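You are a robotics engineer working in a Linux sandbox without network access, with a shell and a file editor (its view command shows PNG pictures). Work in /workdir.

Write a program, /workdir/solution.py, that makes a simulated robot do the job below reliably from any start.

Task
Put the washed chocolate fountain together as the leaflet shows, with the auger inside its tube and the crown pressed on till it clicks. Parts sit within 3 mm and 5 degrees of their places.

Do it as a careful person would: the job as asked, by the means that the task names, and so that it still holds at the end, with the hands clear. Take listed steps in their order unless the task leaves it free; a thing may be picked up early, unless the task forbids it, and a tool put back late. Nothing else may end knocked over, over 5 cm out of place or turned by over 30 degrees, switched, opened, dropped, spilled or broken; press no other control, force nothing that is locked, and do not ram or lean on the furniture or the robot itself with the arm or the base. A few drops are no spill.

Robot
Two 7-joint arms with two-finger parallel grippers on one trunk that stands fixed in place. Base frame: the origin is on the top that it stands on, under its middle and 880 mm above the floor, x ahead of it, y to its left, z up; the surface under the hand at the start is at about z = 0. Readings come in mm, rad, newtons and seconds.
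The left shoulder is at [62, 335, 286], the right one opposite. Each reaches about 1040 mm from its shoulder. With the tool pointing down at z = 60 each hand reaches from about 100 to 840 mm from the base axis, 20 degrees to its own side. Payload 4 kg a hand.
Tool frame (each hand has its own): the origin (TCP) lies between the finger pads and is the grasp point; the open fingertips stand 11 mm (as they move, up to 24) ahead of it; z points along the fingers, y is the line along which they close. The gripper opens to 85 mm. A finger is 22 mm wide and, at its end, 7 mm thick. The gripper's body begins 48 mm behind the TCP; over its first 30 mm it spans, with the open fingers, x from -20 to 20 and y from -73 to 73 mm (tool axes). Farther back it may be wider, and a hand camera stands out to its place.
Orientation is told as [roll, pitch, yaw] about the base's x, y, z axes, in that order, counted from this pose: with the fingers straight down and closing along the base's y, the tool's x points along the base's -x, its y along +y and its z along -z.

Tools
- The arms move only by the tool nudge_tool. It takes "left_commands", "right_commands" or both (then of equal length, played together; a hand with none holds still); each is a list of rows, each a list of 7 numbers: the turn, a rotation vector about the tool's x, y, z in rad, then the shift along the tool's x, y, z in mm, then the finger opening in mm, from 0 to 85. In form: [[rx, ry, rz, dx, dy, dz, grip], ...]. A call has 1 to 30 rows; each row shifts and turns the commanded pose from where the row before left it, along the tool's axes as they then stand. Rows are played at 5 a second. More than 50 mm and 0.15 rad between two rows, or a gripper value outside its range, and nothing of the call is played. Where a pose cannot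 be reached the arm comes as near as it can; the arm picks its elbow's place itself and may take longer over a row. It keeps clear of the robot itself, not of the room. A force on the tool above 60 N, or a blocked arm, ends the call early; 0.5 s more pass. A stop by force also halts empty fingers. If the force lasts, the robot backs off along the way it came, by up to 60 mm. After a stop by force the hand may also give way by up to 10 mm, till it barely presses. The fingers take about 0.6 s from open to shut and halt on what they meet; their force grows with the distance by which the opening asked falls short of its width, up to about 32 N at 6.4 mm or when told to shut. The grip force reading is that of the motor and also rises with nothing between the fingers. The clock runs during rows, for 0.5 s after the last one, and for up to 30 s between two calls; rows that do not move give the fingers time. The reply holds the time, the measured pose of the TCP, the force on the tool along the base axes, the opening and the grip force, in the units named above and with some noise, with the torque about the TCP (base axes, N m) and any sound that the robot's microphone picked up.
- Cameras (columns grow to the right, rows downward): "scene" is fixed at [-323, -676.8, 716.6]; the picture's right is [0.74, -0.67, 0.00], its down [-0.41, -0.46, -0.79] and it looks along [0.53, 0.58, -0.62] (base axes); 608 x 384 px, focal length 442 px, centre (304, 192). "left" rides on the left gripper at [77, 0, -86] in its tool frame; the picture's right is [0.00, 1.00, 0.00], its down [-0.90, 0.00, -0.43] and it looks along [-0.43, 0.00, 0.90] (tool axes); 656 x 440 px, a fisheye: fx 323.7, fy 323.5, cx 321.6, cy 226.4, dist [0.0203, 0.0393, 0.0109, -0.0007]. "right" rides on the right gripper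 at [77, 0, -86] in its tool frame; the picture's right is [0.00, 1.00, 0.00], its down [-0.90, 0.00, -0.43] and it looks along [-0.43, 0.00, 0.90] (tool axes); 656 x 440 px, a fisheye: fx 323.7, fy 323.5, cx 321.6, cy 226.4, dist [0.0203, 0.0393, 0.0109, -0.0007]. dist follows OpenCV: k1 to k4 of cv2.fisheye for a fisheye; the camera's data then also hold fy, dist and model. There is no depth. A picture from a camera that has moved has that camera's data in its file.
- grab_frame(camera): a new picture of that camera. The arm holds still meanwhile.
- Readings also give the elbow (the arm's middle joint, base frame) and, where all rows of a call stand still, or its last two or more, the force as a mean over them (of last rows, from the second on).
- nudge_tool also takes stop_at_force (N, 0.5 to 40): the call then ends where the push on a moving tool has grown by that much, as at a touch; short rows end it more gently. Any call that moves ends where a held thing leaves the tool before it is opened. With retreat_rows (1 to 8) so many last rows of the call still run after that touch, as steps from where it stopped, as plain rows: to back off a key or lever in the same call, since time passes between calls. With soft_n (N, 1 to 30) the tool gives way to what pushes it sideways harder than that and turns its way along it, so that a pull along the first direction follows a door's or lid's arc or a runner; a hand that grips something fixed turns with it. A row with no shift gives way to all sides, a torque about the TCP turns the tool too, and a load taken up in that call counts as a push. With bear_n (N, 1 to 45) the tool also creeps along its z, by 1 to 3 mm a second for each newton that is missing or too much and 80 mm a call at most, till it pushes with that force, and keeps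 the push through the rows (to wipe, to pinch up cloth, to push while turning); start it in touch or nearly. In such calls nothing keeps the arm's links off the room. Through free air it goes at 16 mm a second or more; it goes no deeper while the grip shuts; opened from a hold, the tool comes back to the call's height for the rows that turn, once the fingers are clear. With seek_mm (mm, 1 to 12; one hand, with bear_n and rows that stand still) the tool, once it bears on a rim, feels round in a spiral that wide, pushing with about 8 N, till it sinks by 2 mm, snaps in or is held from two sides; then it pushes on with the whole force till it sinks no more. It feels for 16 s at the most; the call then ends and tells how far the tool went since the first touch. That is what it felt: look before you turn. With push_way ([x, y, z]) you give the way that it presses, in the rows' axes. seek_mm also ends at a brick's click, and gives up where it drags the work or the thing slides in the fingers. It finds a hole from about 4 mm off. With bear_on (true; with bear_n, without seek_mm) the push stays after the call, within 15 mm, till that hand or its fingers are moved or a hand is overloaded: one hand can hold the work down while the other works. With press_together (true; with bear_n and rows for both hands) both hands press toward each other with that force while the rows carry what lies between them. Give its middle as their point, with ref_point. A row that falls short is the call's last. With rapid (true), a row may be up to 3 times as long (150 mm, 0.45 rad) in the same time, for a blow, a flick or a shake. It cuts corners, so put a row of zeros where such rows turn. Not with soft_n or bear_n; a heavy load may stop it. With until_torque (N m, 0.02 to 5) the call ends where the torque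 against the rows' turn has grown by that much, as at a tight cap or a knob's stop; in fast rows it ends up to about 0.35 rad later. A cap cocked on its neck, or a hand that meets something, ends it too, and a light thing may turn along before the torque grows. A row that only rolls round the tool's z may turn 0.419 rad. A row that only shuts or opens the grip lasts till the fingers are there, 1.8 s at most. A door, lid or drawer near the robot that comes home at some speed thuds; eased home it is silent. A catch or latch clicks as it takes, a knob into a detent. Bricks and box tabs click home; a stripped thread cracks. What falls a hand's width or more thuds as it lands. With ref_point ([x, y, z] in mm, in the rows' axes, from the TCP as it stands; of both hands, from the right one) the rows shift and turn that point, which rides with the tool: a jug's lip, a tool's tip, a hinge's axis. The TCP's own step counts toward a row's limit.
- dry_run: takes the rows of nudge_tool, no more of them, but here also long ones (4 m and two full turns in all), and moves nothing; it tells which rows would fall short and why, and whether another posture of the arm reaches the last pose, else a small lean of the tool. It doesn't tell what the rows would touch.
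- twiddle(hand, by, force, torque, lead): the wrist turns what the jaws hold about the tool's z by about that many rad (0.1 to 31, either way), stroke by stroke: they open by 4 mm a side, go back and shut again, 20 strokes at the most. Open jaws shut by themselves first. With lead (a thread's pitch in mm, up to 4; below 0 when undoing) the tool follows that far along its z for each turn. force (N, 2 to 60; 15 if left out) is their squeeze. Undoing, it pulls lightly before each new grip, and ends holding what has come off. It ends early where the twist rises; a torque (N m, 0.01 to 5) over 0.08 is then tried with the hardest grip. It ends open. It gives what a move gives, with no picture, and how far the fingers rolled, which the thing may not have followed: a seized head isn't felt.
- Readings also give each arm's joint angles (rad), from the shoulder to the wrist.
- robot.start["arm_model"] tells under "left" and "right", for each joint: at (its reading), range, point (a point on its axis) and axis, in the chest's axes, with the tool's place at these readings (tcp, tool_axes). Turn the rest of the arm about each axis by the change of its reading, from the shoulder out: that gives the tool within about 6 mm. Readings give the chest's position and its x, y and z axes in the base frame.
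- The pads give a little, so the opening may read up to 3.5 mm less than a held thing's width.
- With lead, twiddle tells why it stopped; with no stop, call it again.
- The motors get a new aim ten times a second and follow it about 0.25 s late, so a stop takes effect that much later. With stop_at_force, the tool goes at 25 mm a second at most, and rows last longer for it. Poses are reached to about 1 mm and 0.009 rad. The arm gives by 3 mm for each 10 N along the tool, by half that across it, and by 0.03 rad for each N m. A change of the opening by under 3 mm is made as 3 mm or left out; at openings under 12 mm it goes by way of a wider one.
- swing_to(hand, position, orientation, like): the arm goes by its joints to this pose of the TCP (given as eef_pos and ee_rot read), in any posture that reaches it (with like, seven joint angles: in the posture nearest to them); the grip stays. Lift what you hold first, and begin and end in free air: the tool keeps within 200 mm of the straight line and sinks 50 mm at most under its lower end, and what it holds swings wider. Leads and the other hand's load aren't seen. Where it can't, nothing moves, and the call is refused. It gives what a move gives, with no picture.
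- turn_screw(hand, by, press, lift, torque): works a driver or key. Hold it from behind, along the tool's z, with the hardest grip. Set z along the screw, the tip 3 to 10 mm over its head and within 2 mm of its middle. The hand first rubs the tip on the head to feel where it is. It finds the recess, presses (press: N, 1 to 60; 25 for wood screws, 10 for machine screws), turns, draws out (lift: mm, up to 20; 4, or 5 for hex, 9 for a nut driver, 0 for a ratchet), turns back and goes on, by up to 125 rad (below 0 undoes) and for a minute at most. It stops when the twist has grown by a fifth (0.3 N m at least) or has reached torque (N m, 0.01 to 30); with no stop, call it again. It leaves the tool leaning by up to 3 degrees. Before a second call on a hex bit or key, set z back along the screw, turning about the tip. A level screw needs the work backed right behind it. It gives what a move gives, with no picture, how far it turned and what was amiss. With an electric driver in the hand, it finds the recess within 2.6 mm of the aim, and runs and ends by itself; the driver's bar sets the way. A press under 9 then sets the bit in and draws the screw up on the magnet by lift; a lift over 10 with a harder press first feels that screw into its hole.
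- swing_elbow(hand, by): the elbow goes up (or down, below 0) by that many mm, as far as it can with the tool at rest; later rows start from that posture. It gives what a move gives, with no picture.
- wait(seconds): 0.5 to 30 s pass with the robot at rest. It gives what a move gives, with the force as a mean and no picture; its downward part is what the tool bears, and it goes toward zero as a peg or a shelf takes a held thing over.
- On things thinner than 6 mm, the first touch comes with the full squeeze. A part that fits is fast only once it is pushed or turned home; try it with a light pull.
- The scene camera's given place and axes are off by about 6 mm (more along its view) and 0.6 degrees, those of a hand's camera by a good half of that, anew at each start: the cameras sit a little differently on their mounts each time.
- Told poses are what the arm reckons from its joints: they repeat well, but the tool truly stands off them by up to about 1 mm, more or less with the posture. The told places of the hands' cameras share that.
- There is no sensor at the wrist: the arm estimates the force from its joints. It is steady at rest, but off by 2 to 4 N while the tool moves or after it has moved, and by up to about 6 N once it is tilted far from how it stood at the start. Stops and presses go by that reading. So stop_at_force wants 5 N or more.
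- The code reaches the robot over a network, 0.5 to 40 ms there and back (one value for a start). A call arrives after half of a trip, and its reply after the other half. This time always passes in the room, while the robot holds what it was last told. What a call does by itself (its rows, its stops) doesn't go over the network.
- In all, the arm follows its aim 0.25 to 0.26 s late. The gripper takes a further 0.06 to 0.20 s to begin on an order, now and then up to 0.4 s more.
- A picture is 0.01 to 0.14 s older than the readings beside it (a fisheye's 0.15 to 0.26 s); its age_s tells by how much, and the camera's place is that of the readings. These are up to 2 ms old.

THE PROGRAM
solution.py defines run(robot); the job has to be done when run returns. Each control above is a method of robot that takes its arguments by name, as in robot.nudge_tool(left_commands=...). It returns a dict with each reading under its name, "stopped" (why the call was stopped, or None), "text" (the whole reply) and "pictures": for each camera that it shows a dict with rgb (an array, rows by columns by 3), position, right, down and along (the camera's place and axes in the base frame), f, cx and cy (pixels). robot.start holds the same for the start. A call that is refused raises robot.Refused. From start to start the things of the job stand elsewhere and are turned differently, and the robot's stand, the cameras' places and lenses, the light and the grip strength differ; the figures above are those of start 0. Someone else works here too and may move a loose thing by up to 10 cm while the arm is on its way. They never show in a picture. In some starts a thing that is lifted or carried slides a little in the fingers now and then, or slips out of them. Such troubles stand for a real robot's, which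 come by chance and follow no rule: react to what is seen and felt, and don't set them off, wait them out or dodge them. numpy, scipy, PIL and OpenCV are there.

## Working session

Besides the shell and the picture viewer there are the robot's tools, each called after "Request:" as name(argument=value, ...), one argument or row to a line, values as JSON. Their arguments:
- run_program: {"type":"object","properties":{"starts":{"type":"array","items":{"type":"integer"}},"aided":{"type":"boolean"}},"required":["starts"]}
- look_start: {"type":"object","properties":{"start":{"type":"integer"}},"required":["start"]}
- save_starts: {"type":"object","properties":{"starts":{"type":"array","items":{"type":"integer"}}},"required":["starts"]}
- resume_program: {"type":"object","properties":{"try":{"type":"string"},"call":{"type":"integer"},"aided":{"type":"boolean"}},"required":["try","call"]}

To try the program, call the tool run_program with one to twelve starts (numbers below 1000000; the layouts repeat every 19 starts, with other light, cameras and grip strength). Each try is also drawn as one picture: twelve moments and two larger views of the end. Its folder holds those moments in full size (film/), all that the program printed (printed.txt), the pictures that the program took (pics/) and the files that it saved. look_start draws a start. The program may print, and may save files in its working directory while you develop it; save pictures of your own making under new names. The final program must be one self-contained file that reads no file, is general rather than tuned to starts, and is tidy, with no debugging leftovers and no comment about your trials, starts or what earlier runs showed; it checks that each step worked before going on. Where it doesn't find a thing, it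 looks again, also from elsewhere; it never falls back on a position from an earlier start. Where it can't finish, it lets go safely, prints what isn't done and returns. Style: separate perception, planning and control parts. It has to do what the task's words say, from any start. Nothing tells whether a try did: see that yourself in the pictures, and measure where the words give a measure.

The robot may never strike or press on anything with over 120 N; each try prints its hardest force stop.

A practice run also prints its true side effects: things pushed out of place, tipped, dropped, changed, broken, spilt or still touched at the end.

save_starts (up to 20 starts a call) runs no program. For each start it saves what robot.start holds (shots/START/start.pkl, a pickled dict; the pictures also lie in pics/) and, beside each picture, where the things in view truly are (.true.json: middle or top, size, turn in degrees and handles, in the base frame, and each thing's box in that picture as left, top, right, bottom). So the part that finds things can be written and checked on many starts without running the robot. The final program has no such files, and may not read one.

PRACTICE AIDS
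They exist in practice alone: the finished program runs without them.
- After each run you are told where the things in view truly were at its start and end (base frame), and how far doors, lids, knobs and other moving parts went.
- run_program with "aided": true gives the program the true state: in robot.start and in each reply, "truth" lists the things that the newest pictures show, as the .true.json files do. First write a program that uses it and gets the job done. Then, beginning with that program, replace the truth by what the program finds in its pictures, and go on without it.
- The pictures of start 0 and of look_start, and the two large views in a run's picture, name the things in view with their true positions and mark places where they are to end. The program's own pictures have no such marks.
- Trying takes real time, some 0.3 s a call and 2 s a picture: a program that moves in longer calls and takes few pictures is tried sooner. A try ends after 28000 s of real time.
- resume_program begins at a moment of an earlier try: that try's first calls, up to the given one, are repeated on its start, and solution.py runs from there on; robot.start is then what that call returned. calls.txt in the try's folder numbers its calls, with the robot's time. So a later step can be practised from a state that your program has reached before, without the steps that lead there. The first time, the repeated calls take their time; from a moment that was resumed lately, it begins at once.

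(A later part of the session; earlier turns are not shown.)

```bash
cd /workdir && ls && ls src dev && wc -l src/*.py solution.py && cat build.sh
```

```text
build.sh
dev
lib.py
mont.py
pics
runs
shots
solution.py
src
start0
truth.py
v
dev:
base.py
cam.py
cands.py
crop.py
d8.py
dbg.py
dims.py
drops.py
e1.py
e2.py
e3.py
e4.py
e5.py
e6.py
e7.py
e8.py
ed.py
fakes.py
feat.py
joint.py
kin0.py
mkres.py
p1.py
p10.py
p11.py
p12.py
p13.py
p14.py
p15.py
p16.py
p17.py
p18.py
p19.py
p2.py
p20.py
p21.py
p22.py
p23.py
p24.py
p25.py
p26.py
p27.py
p28.py
p29.py
p3.py
p30.py
p31.py
p32.py
p33.py
p34.py
p4.py
p5.py
p6.py
p7.py
p8.py
p9.py
plan.py
res.py
scan.py
slides.py
solution_026.py
src_028
strips.py
sum.sh
t1.py
t10.py
t11.py
t12.py
t13.py
t14.py
t15.py
t16.py
t17.py
t18.py
t19.py
t2.py
t20.py
t21.py
t22.py
t23.py
t3.py
t30.py
t31.py
t32.py
t33.py
t4.py
t5.py
t6.py
t7.py
t71.py
t8.py
t84.py
t9.py
t_load.py
t_still.py
tbeak.py
tcarry.py
tdet.py
tdet2.py
tdrop.py
theld.py
theld2.py
tmap.py
tplan.py
tplan2.py
tplan3.py
troute.py
undef.py
util.py
v1.py
v2.py
v3.py
v4.py
v5.py
v6.py
v7.py
v8.py
vhand.py

src:
00_head.py
10_shapes.py
11_kit.py
20_camera.py
30_find.py
40_kin.py
45_plan.py
46_transfer.py
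50_scene.py
60_hand.py
62_arms.py
64_scout.py
70_job.py
    90 src/00_head.py
   138 src/10_shapes.py
    49 src/11_kit.py
   194 src/20_camera.py
   366 src/30_find.py
   306 src/40_kin.py
    35 src/45_plan.py
   258 src/46_transfer.py
    55 src/50_scene.py
   179 src/60_hand.py
    68 src/62_arms.py
   201 src/64_scout.py
   294 src/70_job.py
  2293 solution.py
  4526 total
#!/bin/sh
# lib.py: all with notes; solution.py: debug build, or with "final" the clean one
cd /workdir; cat src/*.py > lib.py
if [ "$1" = final ]; then grep -v '#dbg$' lib.py > solution.py; else cat lib.py dev/dbg.py $1 > solution.py; fi
printf '\ndef note(*a): pass\n' >> lib.py
```

```bash
cd /workdir && ./build.sh && cat dev/sum.sh && ls runs | tail -5
```

```text
#!/bin/sh
# short digest of runs
for r in "$@"; do echo "== $r"; grep -E "TROUBLE|CRASH|MOVED|SEARCH|SET DOWN|way up|pressed|  ! |END|ON SITE.*False|Error|LOWERED.*step \[[^0]|LOWERED.*step \[0.[^0]" $r/log.txt | cut -c1-${W:-170} | head -${N:-25}; done
028_start88
029_start71
029_start73
029_start84
029_start87
```

Request:
run_program(
  starts=[8,11,16,12,14,29],
  aided=true,
)

```text
start 8: the program ran to its end; ended at 868 s after 463 calls; force stops 0; side effects: none; picture: runs/030_start8/film.png
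truly, at the start (base frame, mm): fountain motor base middle [292.0, 107.0, 40.0], turned -87.0 degrees; fountain bowl middle [346.0, -95.0, 16.0], turned 0.0 degrees; fountain auger middle [243.0, -353.0, 76.0], turned -61.0 degrees; fountain tube middle [366.0, -436.0, 16.0], turned 25.0 degrees; spacer collar middle [275.0, 450.0, 18.0], turned -147.0 degrees; large fountain tier middle [391.0, 518.0, 22.0], turned -77.0 degrees; middle fountain tier middle [391.0, 281.0, 23.0], turned -90.0 degrees; small fountain tier middle [271.0, 366.0, 23.0], turned -90.0 degrees; fountain crown middle [271.0, 261.0, 20.0], turned -90.0 degrees; beaker middle [457.0, -478.0, 55.0], turned -63.0 degrees; highball glass middle [480.0, -590.0, 73.0], turned -90.0 degrees; fountain tier board middle [336.0, 366.0, 4.0], turned -90.0 degrees; fountain peg board middle [282.0, -331.0, 14.0], turned -61.0 degrees; spray bottle trigger middle [633.0, -494.0, 225.0], turned to -0.0 degrees (shut 0.0, open 20.0); probe thermometer middle [327.0, -573.0, 9.0], turned -86.0 degrees; spray bottle middle [620.0, -460.0, 135.0], turned 110.0 degrees
truly, at the end (base frame, mm): fountain motor base middle [292.0, 107.0, 40.0], turned -87.0 degrees; fountain bowl middle [292.0, 108.0, 71.0], turned -180.0 degrees; fountain auger middle [292.0, 107.0, 127.0], turned -104.0 degrees; fountain tube middle [292.0, 107.0, 130.0], turned 136.0 degrees; spacer collar middle [291.0, 107.0, 89.0], turned 166.0 degrees; large fountain tier middle [292.0, 107.0, 114.0], turned -16.0 degrees; middle fountain tier middle [292.0, 107.0, 144.0], turned -109.0 degrees; small fountain tier middle [292.0, 107.0, 174.0], turned 180.0 degrees; fountain crown middle [292.0, 107.0, 203.0], turned -123.0 degrees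; hardness meter power button middle [243.0, -654.0, 22.0], slid to -0.0 (shut 0.0, open 4.0); hardness meter middle [247.0, -573.0, 9.0], turned -93.0 degrees; probe thermometer power button middle [332.0, -654.0, 22.0], slid to -0.0 (shut 0.0, open 4.0); probe thermometer middle [327.0, -573.0, 9.0], turned -86.0 degrees; highball glass middle [480.0, -590.0, 73.0], turned -90.0 degrees; wiping cloth middle [281.0, -821.0, 1.0], its own corners [[216.0, -706.0, 1.0], [212.0, -926.0, 2.0], [224.0, -932.0, 3.0], [220.0, -712.0, 3.0]], 53% lying open; beaker middle [457.0, -478.0, 55.0], turned -63.0 degrees
truly, parts that move: spray bottle trigger turns from 0 (shut) to 20 (open) degrees: -0 at the start, -0 to -0 on the way, -0 at the end; hardness meter power button slides from 0 (shut) to 4 (open) mm: -0 at the start, -0 to -0 on the way, -0 at the end; probe thermometer power button slides from 0 (shut) to 4 (open) mm: -0 at the start, -0 to -0 on the way, -0 at the end; spoon drawer slides from 0 (shut) to 368 (open) mm: 0 at the start, 0 to 0 on the way, 0 at the end; fork drawer slides from 0 (shut) to 368 (open) mm: 0 at the start, 0 to 0 on the way, 0 at the end
Trouble: the bowl slipped out of the right hand
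Trouble: the auger slipped out of the left hand
Trouble: the tube slipped out of the left hand
The fountain is put together.

start 11: the program ran to its end; ended at 872 s after 431 calls; force stops 0; side effects: none; picture: runs/030_start11/film.png
truly, at the start (base frame, mm): fountain motor base middle [289.0, 15.0, 40.0], turned -95.0 degrees; fountain bowl middle [278.0, -168.0, 16.0], turned 86.0 degrees; fountain auger middle [302.0, -410.0, 76.0], turned -76.0 degrees; fountain tube middle [363.0, -534.0, 16.0], turned 12.0 degrees; spacer collar middle [225.0, 380.0, 17.0], turned -4.0 degrees; large fountain tier middle [382.0, 374.0, 23.0], turned -88.0 degrees; middle fountain tier middle [372.0, 186.0, 23.0], turned 179.0 degrees; small fountain tier middle [278.0, 295.0, 23.0], turned -88.0 degrees; fountain crown middle [243.0, 186.0, 20.0], turned -34.0 degrees; coffee cup middle [518.0, -47.0, 33.0], turned -148.0 degrees; cutlery pot middle [625.0, -40.0, 65.0], turned -90.0 degrees; soup bowl middle [575.0, -195.0, 28.0], turned 64.0 degrees; fountain tier board middle [343.0, 297.0, 4.0], turned -88.0 degrees; chocolate fountain leaflet middle [574.0, 285.0, 133.0], turned -90.0 degrees; fountain peg board middle [345.0, -399.0, 14.0], turned -76.0 degrees
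truly, at the end (base frame, mm): fountain motor base middle [289.0, 15.0, 40.0], turned -95.0 degrees; fountain bowl middle [289.0, 15.0, 71.0], turned 166.0 degrees; fountain auger middle [289.0, 15.0, 127.0], turned -79.0 degrees; fountain tube middle [289.0, 14.0, 130.0], turned 172.0 degrees; spacer collar middle [290.0, 14.0, 89.0], turned -165.0 degrees; large fountain tier middle [289.0, 15.0, 114.0], turned -179.0 degrees; middle fountain tier middle [289.0, 15.0, 144.0], turned 135.0 degrees; small fountain tier middle [289.0, 14.0, 174.0], turned -152.0 degrees; fountain crown middle [289.0, 14.0, 203.0], turned -105.0 degrees; hardness meter middle [247.0, -673.0, 9.0], turned -93.0 degrees; hardness meter power button middle [243.0, -754.0, 22.0], slid to -0.0 (shut 0.0, open 4.0); probe thermometer middle [327.0, -673.0, 9.0], turned -86.0 degrees; probe thermometer power button middle [332.0, -754.0, 22.0], slid to -0.0 (shut 0.0, open 4.0); beaker middle [450.0, -560.0, 55.0], turned -90.0 degrees; highball glass middle [480.0, -690.0, 73.0], turned -90.0 degrees; fountain peg board middle [345.0, -399.0, 14.0], turned -76.0 degrees
truly, parts that move: spray bottle trigger turns from 0 (shut) to 20 (open) degrees: -0 at the start, -0 to -0 on the way, -0 at the end; hardness meter power button slides from 0 (shut) to 4 (open) mm: -0 at the start, -0 to -0 on the way, -0 at the end; probe thermometer power button slides from 0 (shut) to 4 (open) mm: -0 at the start, -0 to -0 on the way, -0 at the end; fork drawer slides from 0 (shut) to 368 (open) mm: 0 at the start, 0 to 0 on the way, 0 at the end
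Trouble: the tube is not where it was
Trouble: the tube slipped out of the left hand
Trouble: the spacer collar is not where it was
Trouble: the middle tier slipped out of the right hand
The fountain is put together.

start 16: the program ran to its end; ended at 595 s after 332 calls; force stops 0; side effects: none; picture: runs/030_start16/film.png
truly, at the start (base frame, mm): fountain motor base middle [277.0, 34.0, 40.0], turned -94.0 degrees; fountain bowl middle [294.0, -193.0, 16.0], turned 128.0 degrees; fountain auger middle [279.0, -404.0, 76.0], turned -91.0 degrees; fountain tube middle [343.0, -539.0, 17.0], turned 178.0 degrees; spacer collar middle [233.0, 427.0, 18.0], turned 45.0 degrees; large fountain tier middle [370.0, 370.0, 23.0], turned -89.0 degrees; middle fountain tier middle [386.0, 210.0, 23.0], turned -89.0 degrees; small fountain tier middle [246.0, 299.0, 23.0], turned 102.0 degrees; fountain crown middle [266.0, 188.0, 20.0], turned -89.0 degrees; fountain peg board middle [324.0, -404.0, 14.0], turned -91.0 degrees; beaker middle [450.0, -560.0, 55.0], turned -90.0 degrees; small shallow steel pan middle [560.0, -400.0, 33.0], turned -90.0 degrees; spray bottle trigger middle [633.0, -594.0, 225.0], turned to -0.0 degrees (shut 0.0, open 20.0); spray bottle middle [620.0, -560.0, 135.0], turned 110.0 degrees; highball glass middle [480.0, -690.0, 73.0], turned -90.0 degrees; probe thermometer middle [325.0, -673.0, 9.0], turned -85.0 degrees
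truly, at the end (base frame, mm): fountain motor base middle [277.0, 34.0, 40.0], turned -94.0 degrees; fountain bowl middle [277.0, 34.0, 71.0], turned -135.0 degrees; fountain auger middle [277.0, 34.0, 127.0], turned -93.0 degrees; fountain tube middle [276.0, 34.0, 130.0], turned 165.0 degrees; spacer collar middle [277.0, 35.0, 89.0], turned 135.0 degrees; large fountain tier middle [277.0, 35.0, 114.0], turned -166.0 degrees; middle fountain tier middle [277.0, 34.0, 144.0], turned -132.0 degrees; small fountain tier middle [277.0, 34.0, 174.0], turned 34.0 degrees; fountain crown middle [276.0, 34.0, 203.0], turned -152.0 degrees; hardness meter middle [247.0, -673.0, 9.0], turned -93.0 degrees; hardness meter power button middle [243.0, -754.0, 22.0], slid to -0.0 (shut 0.0, open 4.0); probe thermometer middle [320.0, -673.0, 9.0], turned -91.0 degrees; probe thermometer power button middle [319.0, -755.0, 22.0], slid to -0.0 (shut 0.0, open 4.0); beaker middle [450.0, -560.0, 55.0], turned -90.0 degrees; highball glass middle [480.0, -690.0, 73.0], turned -90.0 degrees; fountain peg board middle [323.0, -404.0, 14.0], turned -91.0 degrees
truly, parts that move: spray bottle trigger turns from 0 (shut) to 20 (open) degrees: -0 at the start, -0 to -0 on the way, -0 at the end; hardness meter power button slides from 0 (shut) to 4 (open) mm: -0 at the start, -0 to -0 on the way, -0 at the end; probe thermometer power button slides from 0 (shut) to 4 (open) mm: -0 at the start, -0 to -0 on the way, -0 at the end; fork drawer slides from 0 (shut) to 368 (open) mm: 0 at the start, 0 to 0 on the way, 0 at the end; spoon drawer slides from 0 (shut) to 368 (open) mm: 0 at the start, 0 to 0 on the way, 0 at the end
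Trouble: the fingers did not close on the tube alone
The fountain is put together.

start 12: the program ran to its end; ended at 589 s after 342 calls; force stops 0; side effects: none; picture: runs/030_start12/film.png
truly, at the start (base frame, mm): fountain motor base middle [285.0, 17.0, 40.0], turned 97.0 degrees; fountain bowl middle [267.0, -180.0, 16.0], turned 77.0 degrees; fountain auger middle [273.0, -385.0, 76.0], turned -83.0 degrees; fountain tube middle [250.0, -229.0, 39.0], turned 18.0 degrees; spacer collar middle [258.0, 418.0, 18.0], turned -94.0 degrees; large fountain tier middle [388.0, 394.0, 23.0], turned -7.0 degrees; middle fountain tier middle [373.0, 214.0, 23.0], turned -94.0 degrees; small fountain tier middle [260.0, 307.0, 23.0], turned -94.0 degrees; fountain crown middle [261.0, 181.0, 20.0], turned 10.0 degrees; beaker middle [450.0, -560.0, 55.0], turned -90.0 degrees; fountain peg board middle [318.0, -380.0, 14.0], turned -83.0 degrees; small shallow steel pan middle [560.0, -400.0, 33.0], turned -90.0 degrees; spray bottle middle [620.0, -560.0, 135.0], turned 110.0 degrees; highball glass middle [480.0, -690.0, 73.0], turned -90.0 degrees; chocolate fountain leaflet middle [580.0, 287.0, 133.0], turned -89.0 degrees; probe thermometer middle [327.0, -673.0, 9.0], turned -86.0 degrees
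truly, at the end (base frame, mm): fountain motor base middle [285.0, 17.0, 40.0], turned 97.0 degrees; fountain bowl middle [285.0, 18.0, 71.0], turned 142.0 degrees; fountain auger middle [285.0, 17.0, 127.0], turned -108.0 degrees; fountain tube middle [284.0, 18.0, 130.0], turned -55.0 degrees; large fountain tier middle [285.0, 19.0, 114.0], turned -85.0 degrees; middle fountain tier middle [285.0, 19.0, 144.0], turned -119.0 degrees; small fountain tier middle [285.0, 18.0, 174.0], turned -162.0 degrees; fountain crown middle [284.0, 18.0, 203.0], turned -49.0 degrees; hardness meter middle [247.0, -673.0, 9.0], turned -93.0 degrees; hardness meter power button middle [243.0, -754.0, 22.0], slid to -0.0 (shut 0.0, open 4.0); probe thermometer middle [327.0, -673.0, 9.0], turned -86.0 degrees; probe thermometer power button middle [332.0, -754.0, 22.0], slid to -0.0 (shut 0.0, open 4.0); beaker middle [450.0, -560.0, 55.0], turned -90.0 degrees; highball glass middle [480.0, -690.0, 73.0], turned -90.0 degrees; fountain peg board middle [318.0, -380.0, 14.0], turned -83.0 degrees; spray bottle trigger middle [633.0, -594.0, 225.0], turned to -0.0 degrees (shut 0.0, open 20.0)
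truly, parts that move: hardness meter power button slides from 0 (shut) to 4 (open) mm: -0 at the start, -0 to -0 on the way, -0 at the end; probe thermometer power button slides from 0 (shut) to 4 (open) mm: -0 at the start, -0 to -0 on the way, -0 at the end; spray bottle trigger turns from 0 (shut) to 20 (open) degrees: -0 at the start, -0 to -0 on the way, -0 at the end; fork drawer slides from 0 (shut) to 368 (open) mm: 0 at the start, 0 to 0 on the way, 0 at the end; spoon drawer slides from 0 (shut) to 368 (open) mm: 0 at the start, 0 to 0 on the way, 0 at the end
Trouble: the large tier slipped out of the right hand
The fountain is put together.

start 14: the program ran to its end; ended at 490 s after 278 calls; force stops 0; side effects: none; picture: runs/030_start14/film.png
truly, at the start (base frame, mm): fountain motor base middle [346.0, -23.0, 40.0], turned 170.0 degrees; fountain bowl middle [290.0, -217.0, 16.0], turned 179.0 degrees; fountain auger middle [261.0, -444.0, 76.0], turned -89.0 degrees; fountain tube middle [324.0, -466.0, 79.0], turned -178.0 degrees; spacer collar middle [233.0, 432.0, 15.0], turned 85.0 degrees; large fountain tier middle [397.0, 358.0, 23.0], turned 102.0 degrees; middle fountain tier middle [400.0, 205.0, 23.0], turned -90.0 degrees; small fountain tier middle [228.0, 313.0, 22.0], turned 143.0 degrees; fountain crown middle [280.0, 185.0, 20.0], turned -90.0 degrees; fountain peg board middle [306.0, -443.0, 14.0], turned -89.0 degrees; beaker middle [450.0, -560.0, 55.0], turned -90.0 degrees; small shallow steel pan middle [560.0, -400.0, 33.0], turned -90.0 degrees; spray bottle middle [620.0, -560.0, 135.0], turned 110.0 degrees; highball glass middle [480.0, -690.0, 73.0], turned -90.0 degrees; probe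 thermometer middle [327.0, -673.0, 9.0], turned -86.0 degrees; hardness meter middle [247.0, -673.0, 9.0], turned -93.0 degrees
truly, at the end (base frame, mm): fountain motor base middle [347.0, -23.0, 40.0], turned 170.0 degrees; fountain bowl middle [347.0, -23.0, 71.0], turned -150.0 degrees; fountain auger middle [347.0, -23.0, 127.0], turned 16.0 degrees; fountain tube middle [347.0, -23.0, 130.0], turned -109.0 degrees; large fountain tier middle [347.0, -23.0, 114.0], turned 17.0 degrees; middle fountain tier middle [347.0, -23.0, 144.0], turned -159.0 degrees; small fountain tier middle [347.0, -23.0, 174.0], turned 37.0 degrees; fountain crown middle [347.0, -23.0, 203.0], turned 178.0 degrees; hardness meter middle [247.0, -673.0, 9.0], turned -93.0 degrees; hardness meter power button middle [243.0, -754.0, 22.0], slid to -0.0 (shut 0.0, open 4.0); probe thermometer middle [327.0, -673.0, 9.0], turned -86.0 degrees; probe thermometer power button middle [332.0, -754.0, 22.0], slid to -0.0 (shut 0.0, open 4.0); beaker middle [450.0, -560.0, 55.0], turned -90.0 degrees; fountain peg board middle [306.0, -443.0, 14.0], turned -89.0 degrees; highball glass middle [480.0, -690.0, 73.0], turned -90.0 degrees; spray bottle trigger middle [633.0, -594.0, 225.0], turned to -0.0 degrees (shut 0.0, open 20.0)
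truly, parts that move: hardness meter power button slides from 0 (shut) to 4 (open) mm: -0 at the start, -0 to -0 on the way, -0 at the end; probe thermometer power button slides from 0 (shut) to 4 (open) mm: -0 at the start, -0 to -0 on the way, -0 at the end; spray bottle trigger turns from 0 (shut) to 20 (open) degrees: -0 at the start, -0 to -0 on the way, -0 at the end; spoon drawer slides from 0 (shut) to 368 (open) mm: 0 at the start, 0 to 0 on the way, 0 at the end; fork drawer slides from 0 (shut) to 368 (open) mm: 0 at the start, 0 to 0 on the way, 0 at the end
The fountain is put together.

start 29: the program ran to its end; ended at 500 s after 299 calls; force stops 0; side effects: none; picture: runs/030_start29/film.png
truly, at the start (base frame, mm): fountain motor base middle [282.0, 34.0, 40.0], turned -97.0 degrees; fountain bowl middle [321.0, -179.0, 16.0], turned 102.0 degrees; fountain auger middle [326.0, -449.0, 76.0], turned -80.0 degrees; fountain tube middle [394.0, -338.0, 71.0], turned -16.0 degrees; spacer collar middle [242.0, 436.0, 17.0], turned 27.0 degrees; large fountain tier middle [380.0, 371.0, 23.0], turned -87.0 degrees; middle fountain tier middle [402.0, 212.0, 23.0], turned -87.0 degrees; small fountain tier middle [277.0, 289.0, 23.0], turned -87.0 degrees; fountain crown middle [278.0, 163.0, 20.0], turned -114.0 degrees; fountain tier board middle [342.0, 293.0, 4.0], turned -87.0 degrees; coffee cup middle [518.0, -48.0, 33.0], turned -148.0 degrees; chocolate fountain leaflet middle [578.0, 313.0, 133.0], turned -91.0 degrees; cutlery pot middle [625.0, -40.0, 65.0], turned -90.0 degrees; soup bowl middle [575.0, -195.0, 28.0], turned 64.0 degrees
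truly, at the end (base frame, mm): fountain motor base middle [282.0, 34.0, 40.0], turned -97.0 degrees; fountain bowl middle [282.0, 34.0, 71.0], turned 159.0 degrees; fountain auger middle [282.0, 34.0, 127.0], turned -18.0 degrees; fountain tube middle [282.0, 35.0, 130.0], turned 43.0 degrees; spacer collar middle [282.0, 36.0, 89.0], turned -90.0 degrees; large fountain tier middle [282.0, 35.0, 114.0], turned -152.0 degrees; middle fountain tier middle [282.0, 36.0, 144.0], turned -119.0 degrees; small fountain tier middle [283.0, 36.0, 174.0], turned -132.0 degrees; fountain crown middle [282.0, 35.0, 203.0], turned -108.0 degrees; hardness meter middle [247.0, -673.0, 9.0], turned -93.0 degrees; hardness meter power button middle [243.0, -754.0, 22.0], slid to -0.0 (shut 0.0, open 4.0); probe thermometer middle [327.0, -673.0, 9.0], turned -86.0 degrees; probe thermometer power button middle [332.0, -754.0, 22.0], slid to -0.0 (shut 0.0, open 4.0); beaker middle [450.0, -560.0, 55.0], turned -90.0 degrees; highball glass middle [480.0, -690.0, 73.0], turned -90.0 degrees; fountain peg board middle [371.0, -441.0, 14.0], turned -80.0 degrees
truly, parts that move: fork drawer slides from 0 (shut) to 368 (open) mm: 0 at the start, 0 to 0 on the way, 0 at the end; spray bottle trigger turns from 0 (shut) to 20 (open) degrees: -0 at the start, -0 to -0 on the way, -0 at the end; hardness meter power button slides from 0 (shut) to 4 (open) mm: -0 at the start, -0 to -0 on the way, -0 at the end; probe thermometer power button slides from 0 (shut) to 4 (open) mm: -0 at the start, -0 to -0 on the way, -0 at the end; spoon drawer slides from 0 (shut) to 368 (open) mm: 0 at the start, 0 to 0 on the way, 0 at the end
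Trouble: the small tier slipped out of the left hand
The fountain is put together.
```

```bash
cd /workdir && N=40 W=200 sh dev/sum.sh runs/030_start*
```

```text
== runs/030_start11
64 way up <tub 0.61 [362.3,-533.7,17.5] t90.3 err[-0.7,0.3,1.5] T90> [0.2,-1.0,-0.0]
207 TROUBLE the tube is not where it was
208 SEARCH tube <tub 0.61 [362.3,-533.7,17.5] t90.3 err[-0.7,0.3,1.5] T90>
309   ! ['stopped in row 4 (left hand): the held thing left the tool; the commanded pose is now the measured one']
309 TROUBLE the tube slipped out of the left hand
313 SEARCH tube <tub 0.46 [290.1,-209.1,45.9] t89.9 err[6.1,11.9,28.9] T90>
435 SET DOWN <tub 0.00 [289.3,-316.1,71.0] t0.0 err[0.3,0.9,0.0]>
511   MOVED spacer collar [225.0, 380.0, 17.0] [174.0, 409.0, 10.0] T 21 0
511 TROUBLE the spacer collar is not where it was
513 SEARCH spacer collar <spa 0.69 [225.2,381.5,15.8] t19.6 err[51.2,-27.5,5.8]>
598 ON SITE <spa 0.54 [289.9,14.7,137.1] t0.2 err[0.9,-0.3,48.1]> [1.4,-0.7,48.3] False
598 SEARCH spacer collar <spa 0.70 [288.7,14.2,90.2] t0.4 err[-0.3,-0.8,1.2]>
688   ! ['stopped in row 5 (right hand): the held thing left the tool; the commanded pose is now the measured one']
688 TROUBLE the middle tier slipped out of the right hand
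690 SEARCH middle tier <mid 0.00 [372.6,185.9,123.1] t0.5 err[-0.4,3.9,100.1]>
859   ! ['heard: snap']
861 pressed 14.00 [-0.2,2.5,14.8] True
872 END wall 1011.88
== runs/030_start12
62 way up <tub 0.55 [250.7,-230.6,40.2] t106.0 err[0.7,-1.6,1.2] T106> [-0.4,0.9,-0.3]
146 SET DOWN <tub 0.00 [200.5,-480.1,71.0] t0.0 err[-1.5,-1.1,0.0]>
363   ! ['heard: thud']
366   ! ['stopped in row 1 (right hand): the held thing left the tool; the commanded pose is now the measured one']
366 TROUBLE the large tier slipped out of the right hand
368 SEARCH large tier <lar 0.00 [387.1,389.6,123.5] t0.1 err[-3.9,-0.4,100.5]>
577   ! ['heard: snap']
577 pressed 14.00 [-1.0,0.6,13.6] True
588 END wall 702.18
== runs/030_start14
71 way up <tub 0.53 [323.5,-466.4,79.0] t0.1 err[-0.5,-0.4,0.0]> [-0.0,0.0,1.0]
478   ! ['heard: snap']
480 pressed 14.00 [-0.9,1.9,14.0] True
490 END wall 638.42
== runs/030_start16
58 way up <tub 0.57 [341.7,-541.0,16.3] t90.0 err[-1.3,-2.0,-0.7] T90> [-0.0,-1.0,0.0]
221   MOVED probe thermometer power button [332.0, -754.0, 22.0] [319.0, -755.0, 22.0] T None None
223 TROUBLE the fingers did not close on the tube alone
225 SEARCH tube <tub 0.68 [341.3,-539.2,16.3] t90.0 err[-0.7,-0.2,-0.7] T90>
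295 SET DOWN <tub 0.00 [289.9,-224.6,71.0] t0.0 err[-0.1,0.4,0.0] T1>
361   ! ["left hand out of reach, approached as far as the arm can: row 2 (row 2: the arm would meet the robot's body; short by 12.0 mm and 0.035 rad)"]
580   ! ['heard: snap']
582 pressed 14.00 [-2.7,-0.1,14.3] True
595 END wall 741.09
== runs/030_start29
57 way up <tub 0.64 [395.3,-338.8,70.9] t0.1 err[1.3,-0.8,-0.1]> [-0.0,-0.0,1.0]
392   ! ['stopped in row 5 (left hand): the held thing left the tool; the commanded pose is now the measured one']
392 TROUBLE the small tier slipped out of the left hand
394 SEARCH small tier <sma 0.00 [276.0,290.6,123.1] t0.3 err[2.0,0.6,100.1]>
486   ! ['heard: snap']
488 pressed 14.00 [-1.0,-2.8,11.2] True
500 END wall 653.30
== runs/030_start8
56 way up <tub 0.57 [365.4,-437.1,16.2] t90.0 err[-0.6,-1.1,0.2] T90> [0.4,-0.9,-0.0]
100   ! ['stopped in row 5 (right hand): the held thing left the tool; the commanded pose is now the measured one']
100 TROUBLE the bowl slipped out of the right hand
104 SEARCH bowl <bow 0.00 [346.0,-95.5,85.8] t0.5 err[2.0,0.5,69.8]>
161 LOWERED bowl step [0.8,0.0,0.0] foot [0.7,-0.1,4.1] lowest 0.00
164 LOWERED bowl step [-0.7,0.6,0.0] foot [-0.6,0.9,4.1] lowest 0.00
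212   ! ['heard: thud, thud', 'stopped in row 7 (left hand): the held thing left the tool; the commanded pose is now the measured one']
212 TROUBLE the auger slipped out of the left hand
214 SEARCH auger <aug 0.53 [258.9,-260.7,182.3] t3.8 err[66.9,-61.7,171.3] T90>
310 SET DOWN <aug 0.00 [305.2,-179.5,67.5] t0.0 err[1.2,0.5,-0.5]>
403   ! ['stopped in row 5 (left hand): the held thing left the tool; the commanded pose is now the measured one']
403 TROUBLE the tube slipped out of the left hand
406 SEARCH tube <tub 0.00 [367.3,-436.1,95.2] t90.1 err[-0.7,-1.1,78.2] T90>
492 SET DOWN <tub 0.00 [290.3,-165.1,16.3] t90.0 err[0.3,-1.1,0.3] T90>
495   MOVED fountain tube [285.0, -162.0, 16.0] [294.0, -165.0, 17.0] T 90 90
557 SET DOWN <tub 0.00 [275.0,-345.4,71.0] t0.0 err[-1.0,-3.4,-9.0] T2>
854   ! ['heard: snap']
856 pressed 14.00 [-2.1,-0.8,14.7] True
868 END wall 953.27
```

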